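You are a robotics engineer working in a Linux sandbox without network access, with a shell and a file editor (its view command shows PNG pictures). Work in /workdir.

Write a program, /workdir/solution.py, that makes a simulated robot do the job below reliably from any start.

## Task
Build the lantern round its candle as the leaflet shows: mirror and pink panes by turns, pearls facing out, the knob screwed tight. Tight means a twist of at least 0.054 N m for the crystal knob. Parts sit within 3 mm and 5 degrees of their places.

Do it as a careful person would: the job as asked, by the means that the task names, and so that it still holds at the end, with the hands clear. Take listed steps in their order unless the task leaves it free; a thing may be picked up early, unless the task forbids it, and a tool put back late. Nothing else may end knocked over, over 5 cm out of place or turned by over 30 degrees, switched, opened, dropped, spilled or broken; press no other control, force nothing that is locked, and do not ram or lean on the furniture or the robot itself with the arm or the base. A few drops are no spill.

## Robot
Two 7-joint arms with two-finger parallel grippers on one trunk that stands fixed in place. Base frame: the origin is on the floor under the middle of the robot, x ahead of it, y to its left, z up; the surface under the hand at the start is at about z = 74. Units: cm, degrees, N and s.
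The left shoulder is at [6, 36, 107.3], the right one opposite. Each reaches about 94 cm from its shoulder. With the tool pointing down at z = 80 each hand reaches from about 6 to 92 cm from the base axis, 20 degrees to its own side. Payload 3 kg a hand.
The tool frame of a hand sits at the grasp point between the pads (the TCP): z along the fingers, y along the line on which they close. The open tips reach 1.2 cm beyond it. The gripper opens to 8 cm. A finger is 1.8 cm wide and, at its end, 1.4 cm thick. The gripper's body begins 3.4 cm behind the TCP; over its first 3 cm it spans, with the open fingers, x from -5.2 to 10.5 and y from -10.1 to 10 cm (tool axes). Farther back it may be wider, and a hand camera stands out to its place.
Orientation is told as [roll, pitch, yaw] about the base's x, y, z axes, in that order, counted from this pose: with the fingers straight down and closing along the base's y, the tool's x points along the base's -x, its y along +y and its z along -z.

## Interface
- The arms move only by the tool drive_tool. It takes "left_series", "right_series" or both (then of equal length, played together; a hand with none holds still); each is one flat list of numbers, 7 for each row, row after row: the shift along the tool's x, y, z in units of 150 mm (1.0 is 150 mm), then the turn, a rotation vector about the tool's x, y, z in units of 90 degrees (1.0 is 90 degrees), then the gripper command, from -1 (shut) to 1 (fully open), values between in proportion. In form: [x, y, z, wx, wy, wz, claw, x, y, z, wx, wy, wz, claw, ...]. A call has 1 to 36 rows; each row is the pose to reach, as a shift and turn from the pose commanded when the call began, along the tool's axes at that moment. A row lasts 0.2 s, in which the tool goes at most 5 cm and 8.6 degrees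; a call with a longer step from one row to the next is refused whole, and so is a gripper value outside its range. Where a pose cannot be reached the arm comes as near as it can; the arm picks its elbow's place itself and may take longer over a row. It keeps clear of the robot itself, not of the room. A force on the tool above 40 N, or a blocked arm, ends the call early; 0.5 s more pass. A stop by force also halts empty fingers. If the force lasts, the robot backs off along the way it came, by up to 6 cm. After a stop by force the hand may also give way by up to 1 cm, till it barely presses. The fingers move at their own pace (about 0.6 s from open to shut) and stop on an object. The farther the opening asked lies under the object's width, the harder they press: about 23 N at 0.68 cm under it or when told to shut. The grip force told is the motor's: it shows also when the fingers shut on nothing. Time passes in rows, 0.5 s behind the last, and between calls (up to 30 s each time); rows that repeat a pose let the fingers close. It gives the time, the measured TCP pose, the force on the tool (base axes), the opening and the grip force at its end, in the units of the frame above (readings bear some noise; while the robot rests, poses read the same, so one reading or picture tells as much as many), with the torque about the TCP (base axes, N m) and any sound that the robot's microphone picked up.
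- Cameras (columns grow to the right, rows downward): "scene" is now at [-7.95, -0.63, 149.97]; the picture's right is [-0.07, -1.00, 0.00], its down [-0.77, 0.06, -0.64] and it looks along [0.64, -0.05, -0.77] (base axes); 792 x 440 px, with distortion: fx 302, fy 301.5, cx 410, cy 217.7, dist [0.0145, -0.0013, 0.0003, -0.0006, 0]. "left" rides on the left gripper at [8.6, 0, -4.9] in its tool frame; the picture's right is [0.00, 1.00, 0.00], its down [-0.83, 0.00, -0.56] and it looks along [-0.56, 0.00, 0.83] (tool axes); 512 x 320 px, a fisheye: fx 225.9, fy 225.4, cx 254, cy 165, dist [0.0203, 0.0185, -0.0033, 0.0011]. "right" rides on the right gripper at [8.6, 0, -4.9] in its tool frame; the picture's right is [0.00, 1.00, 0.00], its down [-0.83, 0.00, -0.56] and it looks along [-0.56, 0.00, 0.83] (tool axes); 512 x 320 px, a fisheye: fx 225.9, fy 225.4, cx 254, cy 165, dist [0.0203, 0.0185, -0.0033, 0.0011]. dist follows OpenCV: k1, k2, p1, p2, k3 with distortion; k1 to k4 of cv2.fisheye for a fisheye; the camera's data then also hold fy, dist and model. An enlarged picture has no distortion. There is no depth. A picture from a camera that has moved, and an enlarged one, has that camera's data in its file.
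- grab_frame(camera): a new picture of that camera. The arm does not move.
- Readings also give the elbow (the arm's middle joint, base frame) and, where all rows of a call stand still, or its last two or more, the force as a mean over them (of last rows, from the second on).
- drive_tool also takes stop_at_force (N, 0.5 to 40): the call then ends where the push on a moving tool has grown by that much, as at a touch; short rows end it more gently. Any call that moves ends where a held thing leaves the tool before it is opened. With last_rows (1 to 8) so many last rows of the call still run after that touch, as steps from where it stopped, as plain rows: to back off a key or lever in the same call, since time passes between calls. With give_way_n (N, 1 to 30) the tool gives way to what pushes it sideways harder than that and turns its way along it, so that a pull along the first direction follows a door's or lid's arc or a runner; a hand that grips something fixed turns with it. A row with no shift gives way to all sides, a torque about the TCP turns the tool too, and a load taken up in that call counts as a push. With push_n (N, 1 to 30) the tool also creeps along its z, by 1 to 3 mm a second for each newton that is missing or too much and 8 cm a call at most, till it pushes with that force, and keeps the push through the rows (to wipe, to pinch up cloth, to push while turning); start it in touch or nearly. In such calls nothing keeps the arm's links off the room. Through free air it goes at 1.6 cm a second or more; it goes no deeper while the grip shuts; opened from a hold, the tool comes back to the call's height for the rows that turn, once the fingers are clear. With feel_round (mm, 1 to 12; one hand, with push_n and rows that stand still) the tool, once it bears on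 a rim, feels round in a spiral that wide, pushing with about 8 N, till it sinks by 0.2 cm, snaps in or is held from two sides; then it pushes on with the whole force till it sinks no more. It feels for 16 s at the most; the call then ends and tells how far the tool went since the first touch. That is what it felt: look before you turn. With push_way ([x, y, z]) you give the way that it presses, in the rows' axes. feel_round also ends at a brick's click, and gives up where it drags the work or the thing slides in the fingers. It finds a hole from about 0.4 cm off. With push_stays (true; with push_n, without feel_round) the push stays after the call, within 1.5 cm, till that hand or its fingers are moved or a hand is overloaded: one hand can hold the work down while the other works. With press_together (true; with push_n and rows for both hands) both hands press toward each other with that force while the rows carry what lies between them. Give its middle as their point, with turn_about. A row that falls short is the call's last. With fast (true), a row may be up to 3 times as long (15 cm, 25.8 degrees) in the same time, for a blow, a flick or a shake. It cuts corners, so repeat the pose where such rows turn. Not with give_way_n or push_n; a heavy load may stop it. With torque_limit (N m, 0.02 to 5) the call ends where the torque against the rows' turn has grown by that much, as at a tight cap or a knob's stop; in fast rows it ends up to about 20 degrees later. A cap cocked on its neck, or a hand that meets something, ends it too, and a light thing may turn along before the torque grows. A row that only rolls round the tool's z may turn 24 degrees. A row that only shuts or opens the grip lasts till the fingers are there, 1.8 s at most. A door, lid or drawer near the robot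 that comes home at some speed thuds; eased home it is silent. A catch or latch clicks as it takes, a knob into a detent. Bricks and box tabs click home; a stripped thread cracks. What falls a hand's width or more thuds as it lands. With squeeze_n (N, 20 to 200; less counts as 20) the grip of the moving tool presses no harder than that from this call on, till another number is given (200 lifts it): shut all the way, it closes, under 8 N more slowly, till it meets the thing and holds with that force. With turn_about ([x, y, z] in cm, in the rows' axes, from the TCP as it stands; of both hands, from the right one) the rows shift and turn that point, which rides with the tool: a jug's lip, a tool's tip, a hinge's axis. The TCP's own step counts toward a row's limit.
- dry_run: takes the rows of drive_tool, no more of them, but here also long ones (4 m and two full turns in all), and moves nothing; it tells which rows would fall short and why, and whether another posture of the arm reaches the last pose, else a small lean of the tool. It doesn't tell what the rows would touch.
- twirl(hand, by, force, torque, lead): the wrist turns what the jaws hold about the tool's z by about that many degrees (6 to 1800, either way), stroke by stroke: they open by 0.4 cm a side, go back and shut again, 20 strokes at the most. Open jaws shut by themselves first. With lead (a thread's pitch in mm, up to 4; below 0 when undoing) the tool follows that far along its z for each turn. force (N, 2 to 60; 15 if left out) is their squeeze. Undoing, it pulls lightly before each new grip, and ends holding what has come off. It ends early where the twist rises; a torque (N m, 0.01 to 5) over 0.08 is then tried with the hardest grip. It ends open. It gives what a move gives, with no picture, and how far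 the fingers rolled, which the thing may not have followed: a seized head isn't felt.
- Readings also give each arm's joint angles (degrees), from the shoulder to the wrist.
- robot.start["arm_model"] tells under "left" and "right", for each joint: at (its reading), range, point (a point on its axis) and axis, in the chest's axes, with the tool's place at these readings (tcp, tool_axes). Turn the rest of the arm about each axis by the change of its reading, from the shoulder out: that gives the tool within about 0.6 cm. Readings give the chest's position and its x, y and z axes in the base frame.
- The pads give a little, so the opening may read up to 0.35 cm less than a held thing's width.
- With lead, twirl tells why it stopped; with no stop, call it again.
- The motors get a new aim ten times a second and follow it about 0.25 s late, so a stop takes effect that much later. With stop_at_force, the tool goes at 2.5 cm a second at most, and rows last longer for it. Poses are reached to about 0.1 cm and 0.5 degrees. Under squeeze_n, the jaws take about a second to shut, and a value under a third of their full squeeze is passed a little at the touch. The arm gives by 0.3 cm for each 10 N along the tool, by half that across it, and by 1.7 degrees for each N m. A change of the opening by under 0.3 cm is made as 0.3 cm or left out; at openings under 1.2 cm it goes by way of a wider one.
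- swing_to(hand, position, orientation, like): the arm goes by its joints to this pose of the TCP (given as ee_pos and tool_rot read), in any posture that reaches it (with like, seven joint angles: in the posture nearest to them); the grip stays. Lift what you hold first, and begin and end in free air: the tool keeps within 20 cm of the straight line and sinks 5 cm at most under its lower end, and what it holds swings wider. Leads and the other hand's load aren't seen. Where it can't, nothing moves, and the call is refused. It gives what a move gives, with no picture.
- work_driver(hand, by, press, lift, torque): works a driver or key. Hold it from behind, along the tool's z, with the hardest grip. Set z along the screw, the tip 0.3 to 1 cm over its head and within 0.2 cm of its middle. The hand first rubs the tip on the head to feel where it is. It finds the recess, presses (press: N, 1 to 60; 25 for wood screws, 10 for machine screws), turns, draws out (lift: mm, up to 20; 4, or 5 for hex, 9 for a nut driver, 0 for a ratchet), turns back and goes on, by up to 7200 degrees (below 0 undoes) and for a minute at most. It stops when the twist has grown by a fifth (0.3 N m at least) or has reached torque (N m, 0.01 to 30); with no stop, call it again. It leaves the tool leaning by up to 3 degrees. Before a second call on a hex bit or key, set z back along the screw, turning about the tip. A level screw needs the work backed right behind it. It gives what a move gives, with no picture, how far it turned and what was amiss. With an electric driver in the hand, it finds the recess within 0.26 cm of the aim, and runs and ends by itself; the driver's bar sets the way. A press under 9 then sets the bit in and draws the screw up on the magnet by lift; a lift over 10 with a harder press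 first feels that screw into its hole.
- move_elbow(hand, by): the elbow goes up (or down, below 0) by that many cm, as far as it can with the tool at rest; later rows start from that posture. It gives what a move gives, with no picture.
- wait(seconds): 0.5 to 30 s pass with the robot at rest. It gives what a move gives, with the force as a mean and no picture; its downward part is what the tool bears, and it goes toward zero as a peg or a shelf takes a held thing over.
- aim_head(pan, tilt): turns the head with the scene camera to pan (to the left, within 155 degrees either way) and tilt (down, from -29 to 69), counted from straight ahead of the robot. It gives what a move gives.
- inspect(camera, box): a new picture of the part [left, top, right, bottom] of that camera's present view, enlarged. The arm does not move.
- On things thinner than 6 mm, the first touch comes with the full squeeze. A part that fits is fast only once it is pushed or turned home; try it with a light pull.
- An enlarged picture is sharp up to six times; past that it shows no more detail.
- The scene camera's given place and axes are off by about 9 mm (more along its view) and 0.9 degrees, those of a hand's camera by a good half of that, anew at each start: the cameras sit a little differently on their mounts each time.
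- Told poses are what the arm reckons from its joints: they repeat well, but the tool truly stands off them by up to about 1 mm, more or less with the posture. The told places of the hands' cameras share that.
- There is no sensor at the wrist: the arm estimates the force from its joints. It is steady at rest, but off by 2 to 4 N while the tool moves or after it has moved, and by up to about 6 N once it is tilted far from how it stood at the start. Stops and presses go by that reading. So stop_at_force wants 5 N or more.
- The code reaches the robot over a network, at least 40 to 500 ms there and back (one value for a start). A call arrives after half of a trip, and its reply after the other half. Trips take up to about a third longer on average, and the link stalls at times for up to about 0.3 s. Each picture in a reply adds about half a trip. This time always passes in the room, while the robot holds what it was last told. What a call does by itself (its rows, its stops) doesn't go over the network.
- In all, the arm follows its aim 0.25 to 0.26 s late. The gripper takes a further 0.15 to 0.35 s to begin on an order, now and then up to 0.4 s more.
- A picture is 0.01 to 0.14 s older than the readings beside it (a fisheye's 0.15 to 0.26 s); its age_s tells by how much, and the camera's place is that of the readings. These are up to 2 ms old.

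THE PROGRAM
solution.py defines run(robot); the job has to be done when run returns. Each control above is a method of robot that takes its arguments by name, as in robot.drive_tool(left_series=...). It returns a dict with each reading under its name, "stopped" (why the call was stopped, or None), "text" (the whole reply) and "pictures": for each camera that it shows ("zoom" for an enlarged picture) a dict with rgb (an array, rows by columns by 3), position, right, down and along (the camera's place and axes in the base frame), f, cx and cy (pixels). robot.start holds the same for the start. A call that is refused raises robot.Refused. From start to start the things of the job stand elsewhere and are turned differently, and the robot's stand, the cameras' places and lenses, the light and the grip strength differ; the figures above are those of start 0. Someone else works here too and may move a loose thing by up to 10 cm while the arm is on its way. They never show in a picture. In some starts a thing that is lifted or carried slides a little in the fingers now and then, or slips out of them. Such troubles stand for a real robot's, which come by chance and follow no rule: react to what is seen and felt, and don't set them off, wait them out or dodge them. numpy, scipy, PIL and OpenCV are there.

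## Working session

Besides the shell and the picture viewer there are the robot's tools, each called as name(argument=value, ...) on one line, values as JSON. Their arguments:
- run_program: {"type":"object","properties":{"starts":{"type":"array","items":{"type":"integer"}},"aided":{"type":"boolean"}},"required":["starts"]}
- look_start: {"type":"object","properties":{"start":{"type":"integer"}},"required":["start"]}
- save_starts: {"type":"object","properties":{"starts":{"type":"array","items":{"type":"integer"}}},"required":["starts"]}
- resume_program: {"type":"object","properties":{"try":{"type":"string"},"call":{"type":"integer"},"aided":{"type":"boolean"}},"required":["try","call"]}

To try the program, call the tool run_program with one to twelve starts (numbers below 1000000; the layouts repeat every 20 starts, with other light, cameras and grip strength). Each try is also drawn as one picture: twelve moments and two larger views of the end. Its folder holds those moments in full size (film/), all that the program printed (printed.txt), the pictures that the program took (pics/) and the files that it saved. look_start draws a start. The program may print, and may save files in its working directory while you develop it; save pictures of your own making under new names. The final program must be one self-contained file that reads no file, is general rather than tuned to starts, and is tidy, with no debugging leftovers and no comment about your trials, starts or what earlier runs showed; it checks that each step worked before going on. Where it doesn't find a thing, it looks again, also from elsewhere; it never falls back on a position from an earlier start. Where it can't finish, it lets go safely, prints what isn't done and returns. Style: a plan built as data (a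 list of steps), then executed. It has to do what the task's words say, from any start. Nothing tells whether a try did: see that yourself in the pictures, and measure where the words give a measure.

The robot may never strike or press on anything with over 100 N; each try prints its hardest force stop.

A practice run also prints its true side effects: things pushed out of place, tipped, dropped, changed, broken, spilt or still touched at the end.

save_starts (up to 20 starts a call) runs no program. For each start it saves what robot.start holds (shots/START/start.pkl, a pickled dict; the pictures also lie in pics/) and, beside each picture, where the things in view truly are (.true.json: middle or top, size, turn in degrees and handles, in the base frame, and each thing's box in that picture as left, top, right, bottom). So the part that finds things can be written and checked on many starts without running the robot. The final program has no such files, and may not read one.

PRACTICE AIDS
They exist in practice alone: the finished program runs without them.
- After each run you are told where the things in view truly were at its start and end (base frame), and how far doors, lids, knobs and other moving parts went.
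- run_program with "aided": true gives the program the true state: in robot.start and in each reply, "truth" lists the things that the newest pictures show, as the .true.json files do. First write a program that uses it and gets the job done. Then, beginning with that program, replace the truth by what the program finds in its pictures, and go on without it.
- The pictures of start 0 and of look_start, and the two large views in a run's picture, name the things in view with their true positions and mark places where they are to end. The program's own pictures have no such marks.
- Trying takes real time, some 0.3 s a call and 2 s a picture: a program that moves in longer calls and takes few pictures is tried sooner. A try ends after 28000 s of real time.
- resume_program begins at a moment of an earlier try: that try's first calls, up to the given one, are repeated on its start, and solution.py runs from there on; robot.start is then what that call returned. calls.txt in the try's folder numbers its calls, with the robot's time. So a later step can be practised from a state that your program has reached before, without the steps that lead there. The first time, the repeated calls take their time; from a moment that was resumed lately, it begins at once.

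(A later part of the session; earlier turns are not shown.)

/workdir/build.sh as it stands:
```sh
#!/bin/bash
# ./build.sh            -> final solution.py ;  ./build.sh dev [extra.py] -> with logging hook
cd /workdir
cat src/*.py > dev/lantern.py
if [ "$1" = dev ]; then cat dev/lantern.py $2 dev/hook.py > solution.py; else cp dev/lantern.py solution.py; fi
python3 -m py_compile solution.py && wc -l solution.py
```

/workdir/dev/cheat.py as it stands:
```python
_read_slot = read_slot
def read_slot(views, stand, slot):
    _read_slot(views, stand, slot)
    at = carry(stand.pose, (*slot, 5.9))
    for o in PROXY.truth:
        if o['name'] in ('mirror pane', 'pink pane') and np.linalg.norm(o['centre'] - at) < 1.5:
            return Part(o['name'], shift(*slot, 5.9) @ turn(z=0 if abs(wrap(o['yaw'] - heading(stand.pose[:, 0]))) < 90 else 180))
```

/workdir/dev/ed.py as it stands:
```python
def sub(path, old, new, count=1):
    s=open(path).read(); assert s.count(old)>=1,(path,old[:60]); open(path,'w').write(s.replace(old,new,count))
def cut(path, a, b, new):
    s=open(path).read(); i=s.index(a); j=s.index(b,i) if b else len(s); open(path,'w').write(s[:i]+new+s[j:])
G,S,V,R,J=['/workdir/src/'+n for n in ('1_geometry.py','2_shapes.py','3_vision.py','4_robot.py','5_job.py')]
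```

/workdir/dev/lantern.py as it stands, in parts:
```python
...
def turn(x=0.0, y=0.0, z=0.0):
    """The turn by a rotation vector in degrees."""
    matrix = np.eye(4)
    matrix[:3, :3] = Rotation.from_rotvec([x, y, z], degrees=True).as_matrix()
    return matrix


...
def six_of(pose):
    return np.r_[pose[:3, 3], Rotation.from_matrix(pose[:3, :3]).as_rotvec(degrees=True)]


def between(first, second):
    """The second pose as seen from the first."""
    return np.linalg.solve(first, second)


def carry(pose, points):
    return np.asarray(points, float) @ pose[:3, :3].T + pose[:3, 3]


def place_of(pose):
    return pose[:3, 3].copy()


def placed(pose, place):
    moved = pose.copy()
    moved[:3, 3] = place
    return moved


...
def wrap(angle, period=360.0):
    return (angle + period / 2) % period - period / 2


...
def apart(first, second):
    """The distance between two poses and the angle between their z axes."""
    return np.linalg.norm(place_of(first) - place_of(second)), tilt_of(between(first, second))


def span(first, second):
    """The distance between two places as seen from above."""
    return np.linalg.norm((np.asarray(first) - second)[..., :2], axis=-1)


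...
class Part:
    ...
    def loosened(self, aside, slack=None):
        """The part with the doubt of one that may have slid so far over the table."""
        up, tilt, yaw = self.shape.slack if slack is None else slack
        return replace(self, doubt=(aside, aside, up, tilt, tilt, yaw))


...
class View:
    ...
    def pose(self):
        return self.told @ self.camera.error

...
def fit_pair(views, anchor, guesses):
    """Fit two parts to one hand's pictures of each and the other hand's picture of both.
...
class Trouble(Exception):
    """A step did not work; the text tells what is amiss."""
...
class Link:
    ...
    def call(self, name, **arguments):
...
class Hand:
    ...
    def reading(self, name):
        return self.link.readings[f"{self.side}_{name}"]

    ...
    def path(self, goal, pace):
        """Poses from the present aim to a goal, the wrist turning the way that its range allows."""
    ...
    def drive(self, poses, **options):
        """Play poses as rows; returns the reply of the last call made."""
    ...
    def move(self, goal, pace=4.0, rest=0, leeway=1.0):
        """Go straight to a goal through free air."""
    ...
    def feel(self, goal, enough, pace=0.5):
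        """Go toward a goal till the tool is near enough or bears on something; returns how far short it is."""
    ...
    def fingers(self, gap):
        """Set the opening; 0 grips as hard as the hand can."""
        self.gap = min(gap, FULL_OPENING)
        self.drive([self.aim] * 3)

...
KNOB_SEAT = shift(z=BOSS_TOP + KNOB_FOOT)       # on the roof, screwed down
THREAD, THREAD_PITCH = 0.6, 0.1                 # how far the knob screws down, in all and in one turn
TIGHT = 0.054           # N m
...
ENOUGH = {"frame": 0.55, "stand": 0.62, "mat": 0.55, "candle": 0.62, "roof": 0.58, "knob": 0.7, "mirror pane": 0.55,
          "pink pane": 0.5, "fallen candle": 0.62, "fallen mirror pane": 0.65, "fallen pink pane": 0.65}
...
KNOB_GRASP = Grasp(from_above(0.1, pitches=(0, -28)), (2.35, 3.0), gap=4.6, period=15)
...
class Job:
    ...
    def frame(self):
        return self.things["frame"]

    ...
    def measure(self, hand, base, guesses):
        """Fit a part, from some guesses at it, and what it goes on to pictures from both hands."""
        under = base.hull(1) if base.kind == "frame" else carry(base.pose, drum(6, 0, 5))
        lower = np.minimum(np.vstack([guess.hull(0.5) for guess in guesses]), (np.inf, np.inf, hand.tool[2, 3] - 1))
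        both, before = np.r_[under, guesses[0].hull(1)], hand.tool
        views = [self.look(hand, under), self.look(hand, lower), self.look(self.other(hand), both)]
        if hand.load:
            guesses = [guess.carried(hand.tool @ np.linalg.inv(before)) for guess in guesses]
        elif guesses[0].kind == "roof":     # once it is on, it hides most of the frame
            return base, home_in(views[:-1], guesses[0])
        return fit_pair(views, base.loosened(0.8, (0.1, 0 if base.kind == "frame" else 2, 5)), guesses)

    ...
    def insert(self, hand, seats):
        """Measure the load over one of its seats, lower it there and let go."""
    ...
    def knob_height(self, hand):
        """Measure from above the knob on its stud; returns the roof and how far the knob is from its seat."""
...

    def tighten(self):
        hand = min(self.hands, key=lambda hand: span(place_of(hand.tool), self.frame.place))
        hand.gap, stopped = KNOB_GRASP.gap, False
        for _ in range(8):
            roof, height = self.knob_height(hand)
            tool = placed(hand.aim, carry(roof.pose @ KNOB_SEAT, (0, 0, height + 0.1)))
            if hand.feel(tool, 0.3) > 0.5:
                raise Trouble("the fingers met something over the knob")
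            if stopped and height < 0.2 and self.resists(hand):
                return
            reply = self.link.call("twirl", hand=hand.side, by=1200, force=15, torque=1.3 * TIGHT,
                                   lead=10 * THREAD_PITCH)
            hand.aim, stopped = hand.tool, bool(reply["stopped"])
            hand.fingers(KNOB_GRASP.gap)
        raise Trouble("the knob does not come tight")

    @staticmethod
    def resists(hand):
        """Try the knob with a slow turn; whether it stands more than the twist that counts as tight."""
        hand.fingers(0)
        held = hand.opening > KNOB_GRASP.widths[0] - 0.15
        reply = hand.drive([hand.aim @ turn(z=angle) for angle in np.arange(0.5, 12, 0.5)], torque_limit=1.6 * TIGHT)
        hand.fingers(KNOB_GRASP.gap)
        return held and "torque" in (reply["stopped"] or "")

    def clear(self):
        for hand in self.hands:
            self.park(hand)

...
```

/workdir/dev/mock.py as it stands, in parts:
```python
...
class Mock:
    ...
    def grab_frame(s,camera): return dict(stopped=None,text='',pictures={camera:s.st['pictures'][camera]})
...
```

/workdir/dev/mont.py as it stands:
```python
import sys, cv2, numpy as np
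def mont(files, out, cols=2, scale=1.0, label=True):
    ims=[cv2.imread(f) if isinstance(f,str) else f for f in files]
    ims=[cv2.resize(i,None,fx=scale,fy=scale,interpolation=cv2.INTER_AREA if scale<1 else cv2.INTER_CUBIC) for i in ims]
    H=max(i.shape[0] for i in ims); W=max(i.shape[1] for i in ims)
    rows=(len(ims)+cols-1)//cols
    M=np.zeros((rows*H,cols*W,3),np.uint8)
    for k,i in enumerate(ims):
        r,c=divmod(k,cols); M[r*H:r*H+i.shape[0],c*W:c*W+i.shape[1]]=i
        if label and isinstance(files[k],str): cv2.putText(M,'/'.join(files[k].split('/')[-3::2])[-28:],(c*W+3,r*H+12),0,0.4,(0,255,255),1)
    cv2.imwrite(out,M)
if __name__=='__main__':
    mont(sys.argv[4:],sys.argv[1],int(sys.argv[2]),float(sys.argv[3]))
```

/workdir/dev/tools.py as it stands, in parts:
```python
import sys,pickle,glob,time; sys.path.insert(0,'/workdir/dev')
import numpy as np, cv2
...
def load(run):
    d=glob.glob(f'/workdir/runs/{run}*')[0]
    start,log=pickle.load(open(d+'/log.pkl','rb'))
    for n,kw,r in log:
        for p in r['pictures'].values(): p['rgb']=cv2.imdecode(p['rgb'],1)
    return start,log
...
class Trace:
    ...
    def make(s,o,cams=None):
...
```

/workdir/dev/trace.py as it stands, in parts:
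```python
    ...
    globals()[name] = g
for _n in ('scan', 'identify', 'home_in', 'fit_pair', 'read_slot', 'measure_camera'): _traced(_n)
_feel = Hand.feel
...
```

View /workdir/runs/029_start181/film.png

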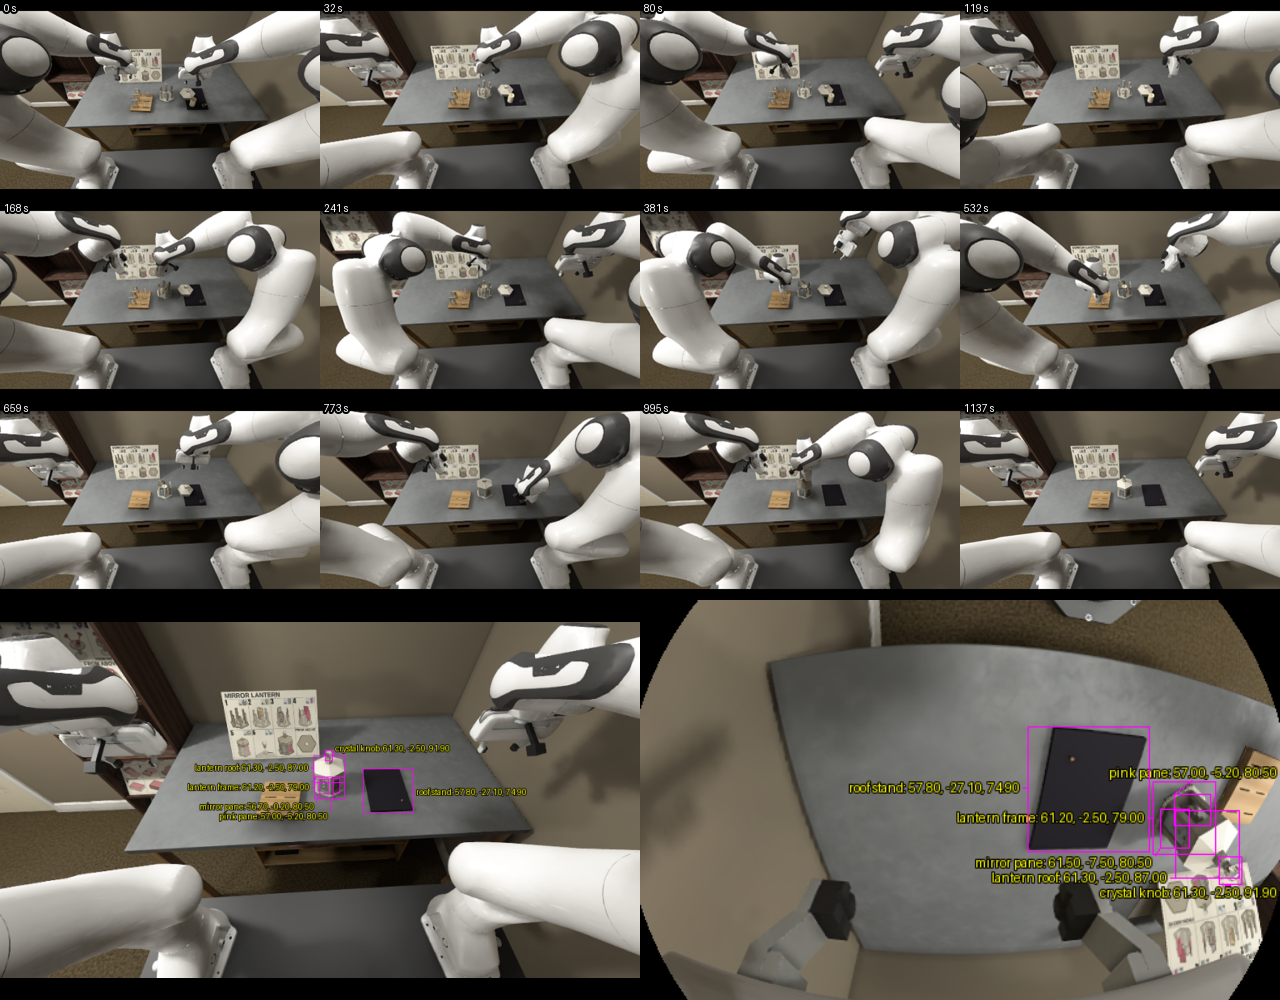

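```bash
cd /workdir; python3 - <<'E'
import pickle,glob,numpy as np
np.set_printoptions(precision=3,suppress=True,linewidth=170)
for d in sorted(glob.glob('runs/028*')):
    st,log=pickle.load(open(d+'/log.pkl','rb')); out=[]
    for i,(n,kw,q) in enumerate(log):
        if n=='twirl':
            h=kw['hand']; out.append(f"tw {[v for k,v in q.items() if 'rolled' in k]} {(q['stopped'] or '')[:28]}")
        if 'torque_limit' in kw:
            h=[k for k in kw if 'series' in k][0].split('_')[0]; p=log[i-1][2]
            ky=lambda q:[o['yaw'] for o in q['truth'] if 'knob' in o['name']]+[o['yaw'] for o in q['truth'] if 'roof'==o['name'][-4:]]
            out.append(f"TRY turned {p[h+'_tool_rot'][2]-q[h+'_tool_rot'][2]:.1f} Mz {p[h+'_moment'][2]} -> {q[h+'_moment'][2]} knob/roof {ky(p)}->{ky(q)}->{ky(log[i+1][2])} {(q['stopped'] or '')[:20]}")
    print(d[-3:],' | '.join(out))
    snd={l for n,kw,q in log for l in q.get('text','').split('\n') if 'sound' in l.lower() or 'heard' in l.lower()}
    if snd: print('   ',snd)
E
```

```text
140 tw [1080.0]  | tw [1032.0] the twist at the wrist rose  | TRY turned 5.0 Mz 0.04 -> 0.06 knob/roof [50.0, 39.0]->[45.0, 36.0]->[45.0, 36.0] stopped in row 12 (r
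147 tw [720.0]  | tw [1020.0]  | tw [406.0] the twist at the wrist rose  | TRY turned 1.0 Mz 0.13 -> 0.23 knob/roof [79.0, -65.0]->[78.0, -66.0]->[78.0, -66.0] stopped in row 4 (ri
160 tw [1080.0]  | tw [901.0]  | tw [144.0] the twist at the wrist rose  | TRY turned 1.1 Mz 0.06 -> 0.14 knob/roof [72.0, 35.0]->[71.0, 34.0]->[71.0, 34.0] stopped in row 4 (ri
161 tw [1070.0]  | tw [1050.0]  | tw [22.0] the twist at the wrist rose  | TRY turned 9.2 Mz 0.28 -> 0.16 knob/roof [73.0, -116.0]->[64.0, -119.0]->[64.0, -119.0] stopped in row 21 (r
162 tw [1040.0]  | tw [861.0]  | tw [246.0] the twist at the wrist rose  | TRY turned 3.1 Mz 0.01 -> -0.06 knob/roof [88.0, 38.0]->[84.0, 36.0]->[84.0, 36.0] stopped in row 9 (ri
163 tw [1070.0]  | tw [1070.0]  | tw [3.0] the twist at the wrist rose  | TRY turned 1.3 Mz 0.13 -> 0.19 knob/roof [104.0, -53.0]->[103.0, -54.0]->[103.0, -54.0] stopped in row 4 (ri
164 tw [871.0]  | tw [1050.0]  | tw [231.0] the twist at the wrist rose  | TRY turned 0.7 Mz 0.13 -> 0.21 knob/roof [115.0, 36.0]->[114.0, 35.0]->[114.0, 35.0] stopped in row 3 (ri
165 tw [1050.0]  | tw [1050.0]  | tw [42.0] the twist at the wrist rose  | TRY turned 8.1 Mz 0.21 -> 0.24 knob/roof [-66.0, -62.0]->[-74.0, -65.0]->[-74.0, -65.0] stopped in row 18 (r
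166 tw [1060.0]  | tw [1050.0]  | tw [32.0] the twist at the wrist rose  | TRY turned 2.5 Mz 0.07 -> 0.07 knob/roof [82.0, 164.0]->[79.0, 162.0]->[79.0, 162.0] stopped in row 6 (ri
167 tw [1020.0]  | tw [1020.0]  | tw [83.0] the twist at the wrist rose  | TRY turned 2.8 Mz -0.1 -> 0.02 knob/roof [88.0, -63.0]->[85.0, -65.0]->[85.0, -65.0] stopped in row 7 (ri
168 tw [1080.0]  | tw [1033.0] the twist at the wrist rose  | TRY turned 5.9 Mz 0.24 -> 0.18 knob/roof [88.0, -11.0]->[83.0, -14.0]->[83.0, -14.0] stopped in row 14 (r
169 tw [1050.0]  | tw [1050.0]  | tw [42.0] the twist at the wrist rose  | TRY turned 3.2 Mz 0.13 -> 0.24 knob/roof [-45.0, 28.0]->[-48.0, 25.0]->[-48.0, 25.0] stopped in row 8 (ri
```

```bash
cd /workdir; cat dev/x_resume.py; grep -n twirl runs/028_start165/calls.txt; python3 - <<'E'
import pickle
st,log=pickle.load(open('runs/028_start165/log.pkl','rb'))
for i,(n,kw,q) in enumerate(log):
    if n=='twirl' or 'torque_limit' in kw: print(i+1,{k:v for k,v in kw.items() if 'series' not in k}); print('\n'.join(l for l in q['text'].split('\n') if not l.startswith(('left','chest','head'))))
E
```

```text
def run(robot):
    st = dict(robot.start); st['pictures'] = {c: robot.grab_frame(camera=c)['pictures'][c] for c in ('left', 'right')}
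    st['arm_model'] = {'left': {'point': [[6, 36, 0]]}, 'right': {'point': [[6, -36, 0]]}}; st['chest position'] = [0, 0, 107.29]
    robot.start = st
    job = Job(robot); h = job.hands[1]; h.posture = [5.9, 6.7, 4.6, 110.5, -0.6, 62.8, 10.8]
    print(h.reading('joint angles'), h.reading('ee_pos'), h.reading('elbow'))
    h.travel(h.home, job.cruise, leeway=5)
    print(h.reading('joint angles'), h.reading('ee_pos'), h.reading('elbow'))
    job.park(h)
    print(h.reading('joint angles'), h.reading('ee_pos'), h.reading('elbow'), job.link.readings['text'][:300])
    mat = Part('mat', np.eye(4)); job.leads['mat'] = np.array([41.7, -32.7, 75])
    for hand in job.hands: hand.camera.doubt = 0
    print(job.examine('mat', job.leads['mat']), job.things)
394:394 706.2 s twirl
405:405 787.8 s twirl
416:416 818.5 s twirl
394 {'hand': 'right', 'by': 1200, 'force': 15, 'torque': 0.0702, 'lead': 1.0}
time_s: 706.2
right_ee_pos: [58.83, -2.74, 92.93]
right_tool_rot: [-0.1, -0.8, -73.5]
right_contact_force: [0.6, 2.0, -0.7]
right_mean force: [0.63, 2.07, -0.79]
right_moment: [-0.41, 0.16, 0.19]
right_opening: 4.2
right_finger_force: 0.1
right_joint angles: [36.6, 22.6, -4.5, 109.7, 1.3, 48.1, 105.1]
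right_elbow: [22.2, -24.82, 133.29]
fingers rolled: 1050.0
strokes: 7
405 {'hand': 'right', 'by': 1200, 'force': 15, 'torque': 0.0702, 'lead': 1.0}
time_s: 787.8
right_ee_pos: [58.71, -2.84, 92.77]
right_tool_rot: [0.0, 0.4, -73.4]
right_contact_force: [0.1, 2.8, 0.0]
right_mean force: [0.35, 2.86, -0.11]
right_moment: [-0.42, 0.2, 0.04]
right_opening: 4.14
right_finger_force: 0.0
right_joint angles: [35.6, 22.3, -3.8, 110.4, 2.5, 47.3, 103.8]
right_elbow: [22.3, -25.0, 133.4]
fingers rolled: 1050.0
strokes: 7
416 {'hand': 'right', 'by': 1200, 'force': 15, 'torque': 0.0702, 'lead': 1.0}
time_s: 818.5
right_ee_pos: [58.86, -2.67, 92.58]
right_tool_rot: [0.2, -0.2, 84.3]
right_contact_force: [-0.6, 2.6, -0.6]
right_mean force: [-0.62, 2.62, -0.62]
right_moment: [-0.39, 0.07, -0.01]
right_opening: 4.08
right_finger_force: 0.1
right_joint angles: [16.2, 23.8, 17.2, 109.7, -8.9, 47.8, -46.3]
right_elbow: [24.5, -28.11, 132.99]
fingers rolled: 42.0
strokes: 2
stopped: the twist at the wrist rose to the torque asked for
428 {'torque_limit': 0.0864}
time_s: 837.3
right_ee_pos: [58.85, -2.59, 92.64]
right_tool_rot: [0.0, -0.1, 69.5]
right_contact_force: [-0.5, 2.8, 0.5]
right_moment: [-0.38, -0.17, 0.24]
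right_opening: 2.67
right_finger_force: 39.9
right_joint angles: [18.2, 23.5, 15.1, 109.7, -8.1, 47.6, -32.0]
right_elbow: [24.29, -27.7, 133.1]
right joints allow a turn about the tool's z of: [160.0, -200.0]
stopped in row 18 (right hand): the torque grew by the amount asked; the commanded pose is now the measured one
```

```bash
cd /workdir; cat > dev/x_torque.py <<'E'
def run(robot):
    st = dict(robot.start); st['pictures'] = {c: robot.grab_frame(camera=c)['pictures'][c] for c in ('left', 'right')}
    st['arm_model'] = {'left': {'point': [[6, 36, 0]]}, 'right': {'point': [[6, -36, 0]]}}; st['chest position'] = [0, 0, 107.29]
    robot.start = st
    job = Job(robot); h = job.hands[1]; h.gap = 4.6
    def show(text):
        t = robot.grab_frame(camera='right').get('truth') or []
        print(text, 'tool', h.reading('tool_rot')[2], [(o['name'][-5:], o['yaw'], o['centre'][2]) for o in t if o['name'] in ('crystal knob', 'lantern roof', 'lantern frame')])
    def finish():
        for _ in range(4):
            r = job.link.call('twirl', hand='right', by=1200, force=15, torque=1.3 * TIGHT, lead=1.0)
            h.aim = h.tool; h.fingers(4.6); show(f"twirl {r['fingers rolled']} {r['stopped']}")
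            if r['stopped']: break
    def trial(limit, way):
        h.fingers(0); show('  gripped')
        r = h.drive([h.aim @ turn(z=way * a) for a in np.arange(0.5, 18, 0.5)], torque_limit=limit)
        show(f"  way {way} limit {limit}: {(r['stopped'] or 'no stop')[:22]}")
        h.fingers(4.6); show('  open')
    show('start')
    for _ in range(4): show(f'free knob resists: {job.resists(h)}')
    finish()
    show(f'seated knob resists: {job.resists(h)}')
    trial(0.054, -1); trial(0.054, -1); trial(0.054, 1); trial(0.086, 1); trial(0.086, -1); trial(0.13, -1)
E
cat dev/lantern.py dev/x_torque.py > solution.py
```

```text
(no output)
```

resume_program(try="028_start165", call=393, aided=true)

```text
start 165: the program ran to its end; ended at 890 s after 68 calls; force stops 0; side effects: none; picture: runs/030_start165/film.png
truly, at the start (base frame, cm): lantern frame middle [58.9, -2.7, 79.0], turned 177.0 degrees; pillar candle middle [52.6, -21.2, 79.3], turned -117.0 degrees; mirror pane middle [60.3, 28.4, 79.9], turned -63.0 degrees; pink pane middle [63.9, 21.3, 79.9], turned -63.0 degrees; mirror pane middle [54.9, 25.7, 79.9], turned -63.0 degrees; pink pane middle [58.6, 18.6, 79.9], turned -63.0 degrees; mirror pane middle [49.6, 23.0, 79.9], turned -63.0 degrees; pink pane middle [53.2, 15.8, 79.9], turned -63.0 degrees; lantern roof middle [68.0, -23.9, 78.7], turned 3.0 degrees; crystal knob middle [50.6, -31.9, 76.8], turned -98.0 degrees; pane stand middle [56.9, 22.2, 75.3], turned -63.0 degrees; roof stand middle [58.7, -28.0, 74.9], turned -98.0 degrees; lantern leaflet middle [94.0, 25.6, 87.3], turned -94.0 degrees
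truly, at the end (base frame, cm): lantern frame middle [58.9, -2.7, 79.0], turned 175.0 degrees; pink pane middle [63.0, -5.5, 80.5], turned 55.0 degrees; pink pane middle [59.3, 2.3, 80.5], turned 175.0 degrees; mirror pane middle [54.7, 0.2, 80.5], turned -124.0 degrees; pink pane middle [54.4, -4.8, 80.5], turned -64.0 degrees; lantern roof middle [58.9, -2.7, 87.0], turned -63.0 degrees; crystal knob middle [58.9, -2.7, 91.9], turned -60.0 degrees; pane stand middle [57.0, 22.2, 75.3], turned -63.0 degrees; roof stand middle [58.7, -28.0, 74.9], turned -98.0 degrees
), (' roof', -63.0, 87.0), (' knob', -78.0, 92.5)]
free knob resists: True tool 60.8 [('frame', 177.0, 79.0), (' roof', -63.0, 87.0), (' knob', -89.0, 92.4)]
twirl 1030.0 None tool -70.1 [('frame', 177.0, 79.0), (' roof', -63.0, 87.0), (' knob', -39.0, 92.2)]
twirl 900.0 None tool -70.7 [('frame', 177.0, 79.0), (' roof', -64.0, 87.0), (' knob', 141.0, 91.9)]
twirl 210.0 the twist at the wrist rose to the torque asked for tool 135.7 [('frame', 175.0, 79.0), (' roof', -63.0, 87.0), (' knob', -67.0, 91.9)]
seated knob resists: True tool 125.3 [('frame', 175.0, 79.0), (' roof', -66.0, 87.0), (' knob', -76.0, 91.9)]
  gripped tool 125.3 [('frame', 175.0, 79.0), (' roof', -66.0, 87.0), (' knob', -76.0, 91.9)]
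  way -1 limit 0.054: stopped in row 9 (righ tool 128.6 [('frame', 175.0, 79.0), (' roof', -64.0, 87.0), (' knob', -72.0, 91.9)]
  open tool 128.6 [('frame', 175.0, 79.0), (' roof', -64.0, 87.0), (' knob', -72.0, 91.9)]
  gripped tool 128.6 [('frame', 175.0, 79.0), (' roof', -64.0, 87.0), (' knob', -72.0, 91.9)]
  way -1 limit 0.054: stopped in row 4 (righ tool 129.5 [('frame', 175.0, 79.0), (' roof', -63.0, 87.0), (' knob', -71.0, 91.9)]
  open tool 129.5 [('frame', 175.0, 79.0), (' roof', -63.0, 87.0), (' knob', -71.0, 91.9)]
  gripped tool 129.5 [('frame', 175.0, 79.0), (' roof', -63.0, 87.0), (' knob', -71.0, 91.9)]
  way 1 limit 0.054: stopped in row 3 (righ tool 129.0 [('frame', 175.0, 79.0), (' roof', -64.0, 87.0), (' knob', -72.0, 91.9)]
  open tool 129.0 [('frame', 175.0, 79.0), (' roof', -64.0, 87.0), (' knob', -72.0, 91.9)]
  gripped tool 129.0 [('frame', 175.0, 79.0), (' roof', -64.0, 87.0), (' knob', -72.0, 91.9)]
  way 1 limit 0.086: stopped in row 7 (righ tool 126.2 [('frame', 175.0, 79.0), (' roof', -66.0, 87.0), (' knob', -75.0, 91.9)]
  open tool 126.3 [('frame', 175.0, 79.0), (' roof', -66.0, 87.0), (' knob', -75.0, 91.9)]
  gripped tool 126.3 [('frame', 175.0, 79.0), (' roof', -66.0, 87.0), (' knob', -75.0, 91.9)]
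  way -1 limit 0.086: stopped in row 5 (righ tool 128.1 [('frame', 175.0, 79.0), (' roof', -64.0, 87.0), (' knob', -73.0, 91.9)]
  open tool 128.1 [('frame', 175.0, 79.0), (' roof', -64.0, 87.0), (' knob', -73.0, 91.9)]
  gripped tool 128.1 [('frame', 175.0, 79.0), (' roof', -64.0, 87.0), (' knob', -73.0, 91.9)]
  way -1 limit 0.13: stopped in row 28 (rig tool 141.3 [('frame', 175.0, 79.0), (' roof', -63.0, 87.0), (' knob', -60.0, 91.9)]
  open tool 141.3 [('frame', 175.0, 79.0), (' roof', -63.0, 87.0), (' knob', -60.0, 91.9)]
```

```bash
cd /workdir; ./build.sh; cmp solution.py old/solution_029.py; head -8 runs/030_start165/printed.txt | cut -c1-200
```

```text
1714 solution.py
start tool 77.3 [('frame', 177.0, 79.0), (' roof', -63.0, 87.0), (' knob', -72.0, 92.5)]
free knob resists: True tool 76.8 [('frame', 177.0, 79.0), (' roof', -63.0, 87.0), (' knob', -73.0, 92.5)]
free knob resists: True tool 73.5 [('frame', 177.0, 79.0), (' roof', -63.0, 87.0), (' knob', -76.0, 92.5)]
free knob resists: True tool 71.0 [('frame', 177.0, 79.0), (' roof', -63.0, 87.0), (' knob', -78.0, 92.5)]
free knob resists: True tool 60.8 [('frame', 177.0, 79.0), (' roof', -63.0, 87.0), (' knob', -89.0, 92.4)]
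twirl 1030.0 None tool -70.1 [('frame', 177.0, 79.0), (' roof', -63.0, 87.0), (' knob', -39.0, 92.2)]
twirl 900.0 None tool -70.7 [('frame', 177.0, 79.0), (' roof', -64.0, 87.0), (' knob', 141.0, 91.9)]
twirl 210.0 the twist at the wrist rose to the torque asked for tool 135.7 [('frame', 175.0, 79.0), (' roof', -63.0, 87.0), (' knob', -67.0, 91.9)]
```

```bash
cd /workdir
cat > dev/x_torque.py <<'E'
def run(robot):
    st = dict(robot.start); st['pictures'] = {c: robot.grab_frame(camera=c)['pictures'][c] for c in ('left', 'right')}
    st['arm_model'] = {'left': {'point': [[6, 36, 0]]}, 'right': {'point': [[6, -36, 0]]}}; st['chest position'] = [0, 0, 107.29]
    robot.start = st
    job = Job(robot); h = job.hands[1]; h.gap = 4.6; centre = place_of(h.tool)
    def show(text):
        t = {o['name'][-5:].strip(): o for o in robot.grab_frame(camera='right').get('truth') or []}
        print(text, 'rel', wrap(t['knob']['yaw'] - t['roof']['yaw']), 'roof', t['roof']['yaw'], 'frame', t['frame']['yaw'], 'z', t['knob']['centre'][2], 't', job.link.readings['time_s'])
        return t
    def go(by, torque):
        r = job.link.call('twirl', hand='right', by=by, force=15, torque=torque, lead=1.0 * np.sign(by))
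        h.aim = h.tool; h.fingers(4.6)
        t = show(f"by {by} tq {torque}: {r['fingers rolled']} s{r['strokes']} {(r['stopped'] or '')[10:60]} {[l for l in r['text'].split(chr(10)) if 'sound' in l]}")
        h.move(placed(h.aim, (*centre[:2], t['knob']['centre'][2] + 0.6)), pace=1)
        return r['stopped']
    print(show('start')['knob'])
    for _ in range(5):
        if go(1200, 0.02): break
    for tq in (0.02, 0.03, 0.04, 0.054, 0.054, 0.07, 0.07, 0.079): go(60, tq)
    for tq in (0.03, 0.054, 0.054, 0.07): go(-20, tq)
    for tq in (0.07, 0.07, 0.09, 0.12): go(120, tq)
    for tq in (0.03, 0.054, 0.054, 0.07): go(-20, tq)
E
cat dev/lantern.py dev/x_torque.py > solution.py
```

```text
(no output)
```

resume_program(try="028_start165", call=393, aided=true)

```text
start 165: the program ran to its end; ended at 943 s after 87 calls; force stops 0; side effects: none; picture: runs/031_start165/film.png
truly, at the start (base frame, cm): lantern frame middle [58.9, -2.7, 79.0], turned 177.0 degrees; pillar candle middle [52.6, -21.2, 79.3], turned -117.0 degrees; mirror pane middle [60.3, 28.4, 79.9], turned -63.0 degrees; pink pane middle [63.9, 21.3, 79.9], turned -63.0 degrees; mirror pane middle [54.9, 25.7, 79.9], turned -63.0 degrees; pink pane middle [58.6, 18.6, 79.9], turned -63.0 degrees; mirror pane middle [49.6, 23.0, 79.9], turned -63.0 degrees; pink pane middle [53.2, 15.8, 79.9], turned -63.0 degrees; lantern roof middle [68.0, -23.9, 78.7], turned 3.0 degrees; crystal knob middle [50.6, -31.9, 76.8], turned -98.0 degrees; pane stand middle [56.9, 22.2, 75.3], turned -63.0 degrees; roof stand middle [58.7, -28.0, 74.9], turned -98.0 degrees; lantern leaflet middle [94.0, 25.6, 87.3], turned -94.0 degrees
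truly, at the end (base frame, cm): lantern frame middle [58.9, -2.7, 79.0], turned 177.0 degrees; mirror pane middle [58.7, -7.7, 80.5], turned -2.0 degrees; pink pane middle [59.1, 2.3, 80.5], turned 177.0 degrees; mirror pane middle [54.7, 0.1, 80.5], turned -123.0 degrees; pink pane middle [54.5, -4.9, 80.5], turned -62.0 degrees; lantern roof middle [58.9, -2.7, 87.0], turned -62.0 degrees; crystal knob middle [58.9, -2.7, 92.2], turned -174.0 degrees; pane stand middle [57.0, 22.2, 75.3], turned -63.0 degrees; roof stand middle [58.7, -28.0, 74.9], turned -98.0 degrees
start rel -9.0 roof -63.0 frame 177.0 z 92.5 t 640.7
{'name': 'crystal knob', 'centre': [58.9, -2.8, 92.5], 'size': [2.7, 2.8, 3.7], 'yaw': -72.0, 'tilt': 0, 'foot_top_z': [90.6, 94.3]}
by 1200 tq 0.02: 23.0 s2 at the wrist rose to the torque asked for [] rel -33.0 roof -62.0 frame 177.0 z 92.4 t 658.4
by 60 tq 0.02: 60.0 s3  [] rel -93.0 roof -63.0 frame 177.0 z 92.4 t 678.5
by 60 tq 0.03: 60.0 s1  [] rel -153.0 roof -63.0 frame 177.0 z 92.4 t 688.4
by 60 tq 0.04: 60.0 s1  [] rel 147.0 roof -63.0 frame 177.0 z 92.4 t 705.3
by 60 tq 0.054: 60.0 s1  [] rel 88.0 roof -63.0 frame 177.0 z 92.4 t 722.4
by 60 tq 0.054: 60.0 s1  [] rel 29.0 roof -64.0 frame 177.0 z 92.4 t 739.8
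by 60 tq 0.07: 60.0 s1  [] rel -31.0 roof -64.0 frame 177.0 z 92.3 t 756.9
by 60 tq 0.07: 60.0 s2  [] rel -91.0 roof -64.0 frame 177.0 z 92.3 t 774.7
by 60 tq 0.079: 60.0 s1  [] rel -151.0 roof -63.0 frame 177.0 z 92.3 t 791.5
by -20 tq 0.03: -20.0 s1  [] rel -131.0 roof -63.0 frame 177.0 z 92.3 t 800.3
by -20 tq 0.054: -20.0 s1  [] rel -111.0 roof -63.0 frame 177.0 z 92.3 t 809.1
by -20 tq 0.054: -20.0 s1  [] rel -92.0 roof -62.0 frame 177.0 z 92.3 t 818.1
by -20 tq 0.07: -20.0 s1  [] rel -72.0 roof -62.0 frame 177.0 z 92.3 t 826.6
by 120 tq 0.07: 120.0 s3  [] rel 169.0 roof -63.0 frame 177.0 z 92.3 t 846.5
by 120 tq 0.07: 120.0 s3  [] rel 50.0 roof -64.0 frame 177.0 z 92.3 t 866.0
by 120 tq 0.09: 120.0 s3  [] rel -70.0 roof -63.0 frame 177.0 z 92.2 t 885.9
by 120 tq 0.12: 120.0 s3  [] rel 170.0 roof -63.0 frame 177.0 z 92.2 t 905.7
by -20 tq 0.03: -20.0 s1  [] rel -170.0 roof -63.0 frame 177.0 z 92.2 t 914.9
by -20 tq 0.054: -20.0 s1  [] rel -152.0 roof -62.0 frame 177.0 z 92.2 t 923.9
by -20 tq 0.054: -20.0 s1  [] rel -132.0 roof -62.0 frame 177.0 z 92.2 t 932.9
by -20 tq 0.07: -20.0 s1  [] rel -112.0 roof -62.0 frame 177.0 z 92.2 t 942.0
```

```bash
cd /workdir; ./build.sh; cat runs/031_start165/printed.txt | cut -c1-260
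```

```text
1714 solution.py
start rel -9.0 roof -63.0 frame 177.0 z 92.5 t 640.7
{'name': 'crystal knob', 'centre': [58.9, -2.8, 92.5], 'size': [2.7, 2.8, 3.7], 'yaw': -72.0, 'tilt': 0, 'foot_top_z': [90.6, 94.3]}
by 1200 tq 0.02: 23.0 s2 at the wrist rose to the torque asked for [] rel -33.0 roof -62.0 frame 177.0 z 92.4 t 658.4
by 60 tq 0.02: 60.0 s3  [] rel -93.0 roof -63.0 frame 177.0 z 92.4 t 678.5
by 60 tq 0.03: 60.0 s1  [] rel -153.0 roof -63.0 frame 177.0 z 92.4 t 688.4
by 60 tq 0.04: 60.0 s1  [] rel 147.0 roof -63.0 frame 177.0 z 92.4 t 705.3
by 60 tq 0.054: 60.0 s1  [] rel 88.0 roof -63.0 frame 177.0 z 92.4 t 722.4
by 60 tq 0.054: 60.0 s1  [] rel 29.0 roof -64.0 frame 177.0 z 92.4 t 739.8
by 60 tq 0.07: 60.0 s1  [] rel -31.0 roof -64.0 frame 177.0 z 92.3 t 756.9
by 60 tq 0.07: 60.0 s2  [] rel -91.0 roof -64.0 frame 177.0 z 92.3 t 774.7
by 60 tq 0.079: 60.0 s1  [] rel -151.0 roof -63.0 frame 177.0 z 92.3 t 791.5
by -20 tq 0.03: -20.0 s1  [] rel -131.0 roof -63.0 frame 177.0 z 92.3 t 800.3
by -20 tq 0.054: -20.0 s1  [] rel -111.0 roof -63.0 frame 177.0 z 92.3 t 809.1
by -20 tq 0.054: -20.0 s1  [] rel -92.0 roof -62.0 frame 177.0 z 92.3 t 818.1
by -20 tq 0.07: -20.0 s1  [] rel -72.0 roof -62.0 frame 177.0 z 92.3 t 826.6
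by 120 tq 0.07: 120.0 s3  [] rel 169.0 roof -63.0 frame 177.0 z 92.3 t 846.5
by 120 tq 0.07: 120.0 s3  [] rel 50.0 roof -64.0 frame 177.0 z 92.3 t 866.0
by 120 tq 0.09: 120.0 s3  [] rel -70.0 roof -63.0 frame 177.0 z 92.2 t 885.9
by 120 tq 0.12: 120.0 s3  [] rel 170.0 roof -63.0 frame 177.0 z 92.2 t 905.7
by -20 tq 0.03: -20.0 s1  [] rel -170.0 roof -63.0 frame 177.0 z 92.2 t 914.9
by -20 tq 0.054: -20.0 s1  [] rel -152.0 roof -62.0 frame 177.0 z 92.2 t 923.9
by -20 tq 0.054: -20.0 s1  [] rel -132.0 roof -62.0 frame 177.0 z 92.2 t 932.9
by -20 tq 0.07: -20.0 s1  [] rel -112.0 roof -62.0 frame 177.0 z 92.2 t 942.0
```

```bash
cd /workdir; python3 - <<'E'
s=open('dev/x_torque.py').read()
s=s[:s.index("    print(show('start')")]+'''    for _ in range(5):
        if go(1200, 0.035): break
    for tq in (0.035, 0.045, 0.054, 0.054, 0.07, 0.07, 0.07): go(60, tq)
    for tq in (0.03, 0.054, 0.054): go(-20, tq)
    for tq in (0.07, 0.079, 0.079, 0.1, 0.1): go(120, tq)
    for tq in (0.054, 0.07, 0.079): go(-20, tq)
'''
open('dev/x_torque.py','w').write(s)
E
cat dev/lantern.py dev/x_torque.py > solution.py
```

```text
(no output)
```

resume_program(try="028_start165", call=393, aided=true)

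```text
start 165: the program ran to its end; ended at 1306 s after 94 calls; force stops 0; side effects: none; picture: runs/032_start165/film.png
truly, at the start (base frame, cm): lantern frame middle [58.9, -2.7, 79.0], turned 177.0 degrees; pillar candle middle [52.6, -21.2, 79.3], turned -117.0 degrees; mirror pane middle [60.3, 28.4, 79.9], turned -63.0 degrees; pink pane middle [63.9, 21.3, 79.9], turned -63.0 degrees; mirror pane middle [54.9, 25.7, 79.9], turned -63.0 degrees; pink pane middle [58.6, 18.6, 79.9], turned -63.0 degrees; mirror pane middle [49.6, 23.0, 79.9], turned -63.0 degrees; pink pane middle [53.2, 15.8, 79.9], turned -63.0 degrees; lantern roof middle [68.0, -23.9, 78.7], turned 3.0 degrees; crystal knob middle [50.6, -31.9, 76.8], turned -98.0 degrees; pane stand middle [56.9, 22.2, 75.3], turned -63.0 degrees; roof stand middle [58.7, -28.0, 74.9], turned -98.0 degrees; lantern leaflet middle [94.0, 25.6, 87.3], turned -94.0 degrees
truly, at the end (base frame, cm): lantern frame middle [58.8, -2.5, 79.0], turned 143.0 degrees; mirror pane middle [55.8, -6.6, 80.5], turned -37.0 degrees; pink pane middle [61.8, 1.5, 80.5], turned 143.0 degrees; mirror pane middle [56.8, 2.1, 80.5], turned -157.0 degrees; pink pane middle [53.8, -1.9, 80.5], turned -97.0 degrees; lantern roof middle [58.8, -2.5, 87.0], turned -96.0 degrees; crystal knob middle [58.8, -2.5, 91.9], turned -53.0 degrees; pane stand middle [57.0, 22.2, 75.3], turned -63.0 degrees; roof stand middle [58.7, -28.0, 74.9], turned -98.0 degrees
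by 1200 tq 0.035: 388.0 s12  [] rel -38.0 roof -63.0 frame 177.0 z 92.3 t 717.6
by 1200 tq 0.035: 356.0 s11  [] rel -34.0 roof -63.0 frame 177.0 z 92.2 t 794.8
by 1200 tq 0.035: 357.0 s11  [] rel -32.0 roof -63.0 frame 177.0 z 92.1 t 873.4
by 1200 tq 0.035: 356.0 s11  [] rel -28.0 roof -63.0 frame 177.0 z 92.0 t 950.9
by 1200 tq 0.035: 440.0 s11  [] rel -108.0 roof -63.0 frame 177.0 z 91.9 t 1025.4
by 60 tq 0.035: 60.0 s3  [] rel -167.0 roof -64.0 frame 177.0 z 91.9 t 1044.1
by 60 tq 0.045: 60.0 s1  [] rel 132.0 roof -63.0 frame 177.0 z 91.9 t 1054.5
by 60 tq 0.054: 60.0 s1  [] rel 72.0 roof -63.0 frame 177.0 z 91.9 t 1064.4
by 60 tq 0.054: 60.0 s1  [] rel 12.0 roof -63.0 frame 177.0 z 91.9 t 1074.4
by 60 tq 0.07: 12.0 s2 at the wrist rose to the torque asked for [] rel -7.0 roof -62.0 frame 177.0 z 91.9 t 1097.8
by 60 tq 0.07: 2.0 s2 at the wrist rose to the torque asked for [] rel -8.0 roof -63.0 frame 176.0 z 91.9 t 1113.3
by 60 tq 0.07: 2.0 s2 at the wrist rose to the torque asked for [] rel -8.0 roof -68.0 frame 171.0 z 91.9 t 1129.0
by -20 tq 0.03: -1.0 s2 at the wrist rose to the torque asked for [] rel -2.0 roof -71.0 frame 171.0 z 91.9 t 1145.1
by -20 tq 0.054: -2.0 s2 at the wrist rose to the torque asked for [] rel 7.0 roof -70.0 frame 171.0 z 91.9 t 1161.1
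by -20 tq 0.054: -20.0 s1  [] rel 25.0 roof -68.0 frame 171.0 z 91.9 t 1170.3
by 120 tq 0.07: 22.0 s2 at the wrist rose to the torque asked for [] rel -7.0 roof -68.0 frame 171.0 z 91.9 t 1186.8
by 120 tq 0.079: 2.0 s2 at the wrist rose to the torque asked for [] rel -9.0 roof -74.0 frame 165.0 z 91.9 t 1202.9
by 120 tq 0.079: 2.0 s2 at the wrist rose to the torque asked for [] rel -10.0 roof -81.0 frame 158.0 z 91.9 t 1219.0
by 120 tq 0.1: 2.0 s2 at the wrist rose to the torque asked for [] rel -10.0 roof -88.0 frame 150.0 z 91.9 t 1240.8
by 120 tq 0.1: 2.0 s2 at the wrist rose to the torque asked for [] rel -10.0 roof -96.0 frame 143.0 z 91.9 t 1263.1
by -20 tq 0.054: -2.0 s2 at the wrist rose to the torque asked for [] rel -2.0 roof -98.0 frame 143.0 z 91.9 t 1279.0
by -20 tq 0.07: -20.0 s2  [] rel 24.0 roof -97.0 frame 143.0 z 91.9 t 1296.0
by -20 tq 0.079: -20.0 s1  [] rel 43.0 roof -96.0 frame 143.0 z 91.9 t 1304.7
```

```bash
cd /workdir; ./build.sh; head -3 runs/032_start165/printed.txt | cut -c1-200
```

```text
1714 solution.py
by 1200 tq 0.035: 388.0 s12  [] rel -38.0 roof -63.0 frame 177.0 z 92.3 t 717.6
by 1200 tq 0.035: 356.0 s11  [] rel -34.0 roof -63.0 frame 177.0 z 92.2 t 794.8
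by 1200 tq 0.035: 357.0 s11  [] rel -32.0 roof -63.0 frame 177.0 z 92.1 t 873.4
```

```bash
cd /workdir
python3 - <<'E'
import sys; sys.path.insert(0,'dev')
from ed import *
cut(J,'    def tighten(self):','    def clear(self):','''    def tighten(self):
        """Screw the knob down till it shows on its seat and a fresh grip meets more than the tight twist at once."""
        hand = min(self.hands, key=lambda hand: span(place_of(hand.tool), self.frame.place))
        hand.gap, stiff = KNOB_GRASP.gap, False
        for _ in range(8):
            roof, height = self.knob_height(hand)
            tool = placed(hand.aim, carry(roof.pose @ KNOB_SEAT, (0, 0, height + 0.1)))
            if hand.feel(tool, 0.3) > 0.5:
                raise Trouble("the fingers met something over the knob")
            reply = self.link.call("twirl", hand=hand.side, by=1200, force=15, torque=1.3 * TIGHT,
                                   lead=10 * THREAD_PITCH)
            hand.aim, was_stiff, stiff = hand.tool, stiff, "torque" in (reply["stopped"] or "")
            hand.fingers(KNOB_GRASP.gap)
            if was_stiff and stiff and height < 0.2 and reply["fingers rolled"] < 15:
                return
        raise Trouble("the knob does not come tight")

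''')
sub(J,'base.loosened(0.8, (0.1, 0 if base.kind == "frame" else 2, 5)), guesses)','base.loosened(0.8, (0.1, 0, 5) if base.kind == "frame" else (0.1, 2, 10)), guesses)')
E
awk 'length>120' src/*.py; cat dev/trace.py dev/cheat.py > /tmp/x.py; ./build.sh dev /tmp/x.py
cat > /tmp/e3.py <<'E'
import sys; sys.path.insert(0,'/workdir/dev')
from tools import *
R=[]
for d in sorted(glob.glob('/workdir/runs/028*')):
    T=Trace(d.split('/')[-1])
    for f,n,a,r in T.items:
        if f=='fit_pair' and a[1]['kind']=='roof' and n%2:
            (views,anchor,part),old=T.make(a),T.make(r)
            yaw=np.random.choice([-8,8])
            A,p=fit_pair(views,replace(anchor,pose=anchor.pose@turn(z=yaw),doubt=(.8,.8,.1,2,2,10)),[part])
            R.append([A.share-old[0].share,p.share-old[1].share,*six_of(between(old[0].pose,A.pose)),*(p.place-old[1].place)])
R=np.array(R); print(len(R),R.min(0),R.max(0))
E
(timeout 570 python3 dev/mock.py 5 > /tmp/m0.txt 2>&1 &); OMP_NUM_THREADS=1 python3 /tmp/e3.py; sleep 60; cat /tmp/m0.txt; grep -v '^   \[' /tmp/mock5/out.txt | tail -14
```

```text
1797 solution.py
38 [-0.01 -0.01 -0.   -0.   -0.   -0.01 -0.01 -0.01 -0.04 -0.01 -0.01] [0.   0.01 0.   0.   0.   0.01 0.01 0.01 0.   0.02 0.01]
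Done: slide a pink pane into side 4
Done: put the roof on
Done: set the knob on the stud
Done: screw the knob tight
Done: take the hands away
candle [-0.   -0.    4.78 -0.01 -0.   62.96]
roof [ -0.    -0.    12.    -0.02   0.01 179.99]
knob [  -0.     -0.     18.35   -0.     -0.   -177.  ]
mirror pane [ 4.16 -2.4   6.5   0.   -0.   59.99]
pink pane [  4.15   2.4    6.5   -0.01   0.01 120.01]
mirror pane [  -0.      4.8     6.5    -0.05    0.01 -179.96]
pink pane [ 0.01 -4.8   6.5   0.    0.02  0.  ]
mirror pane [ -4.16  -2.4    6.5    0.     0.01 -59.99]
pink pane [  -4.16    2.4     6.5    -0.06   -0.05 -120.  ]
```

```bash
cd /workdir; cat > /tmp/e4.py <<'E'
"""seated check on pictures in which the seat is still empty"""
import sys; sys.path.insert(0,'/workdir/dev')
from tools import *
from multiprocessing import Pool
def one(d):
    T=Trace(d.split('/')[-1]); out=[]; last=None
    for f,n,a,r in T.items:
        if f=='fit_either_face': last=a
        elif f=='fit_pair' and 'pane' in a[2]['kind'] and last:
            views,anchor,held=T.make(last); _,_,seated=T.make(a); old=T.make(r)
            views=[views[0],views[0],views[2]]
            A,p=fit_pair(views,anchor,[seated]); off=apart(between(A.pose,p.pose),between(T.make(a)[1].pose,seated.pose))[0]
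            out.append((p.kind,p.share,off,old[1].share)); last=None
    return out
if __name__=='__main__':
    R=sum(Pool(2).map(one,sorted(glob.glob('/workdir/runs/028*')),1),[])
    for k in ('mirror pane','pink pane'):
        A=np.array([r[1:] for r in R if r[0]==k]); print(k,'empty',np.sort(A[:,0]),'passes',((A[:,0]>=ENOUGH[k]-.1)&(A[:,1]<.3)).sum(),'\n  seated',np.sort(A[:,2]))
E
OMP_NUM_THREADS=1 python3 /tmp/e4.py
```

```text
mirror pane empty [0.29 0.33 0.35 0.35 0.36 0.37 0.37 0.4  0.4  0.4  0.41 0.42 0.42 0.42 0.43 0.43 0.43 0.44 0.45 0.45 0.46 0.46 0.46 0.46 0.46 0.47 0.47 0.47 0.48 0.48 0.49 0.5  0.55
 0.55 0.58 0.59] passes 1 
  seated [0.55 0.74 0.75 0.78 0.79 0.79 0.8  0.8  0.8  0.83 0.83 0.84 0.85 0.85 0.85 0.85 0.85 0.85 0.86 0.87 0.88 0.88 0.88 0.88 0.89 0.89 0.9  0.9  0.91 0.91 0.91 0.92 0.93
 0.93 0.94 0.95]
pink pane empty [0.33 0.39 0.4  0.41 0.41 0.42 0.42 0.43 0.43 0.43 0.43 0.43 0.45 0.45 0.45 0.45 0.45 0.45 0.46 0.46 0.46 0.46 0.46 0.47 0.47 0.47 0.48 0.49 0.5  0.51 0.52 0.52 0.53
 0.54 0.56 0.59] passes 5 
  seated [0.6  0.64 0.65 0.65 0.66 0.68 0.69 0.7  0.71 0.72 0.72 0.73 0.73 0.73 0.73 0.74 0.74 0.74 0.74 0.75 0.75 0.76 0.76 0.76 0.76 0.77 0.77 0.78 0.78 0.78 0.78 0.8  0.81
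 0.82 0.82 0.82]
```

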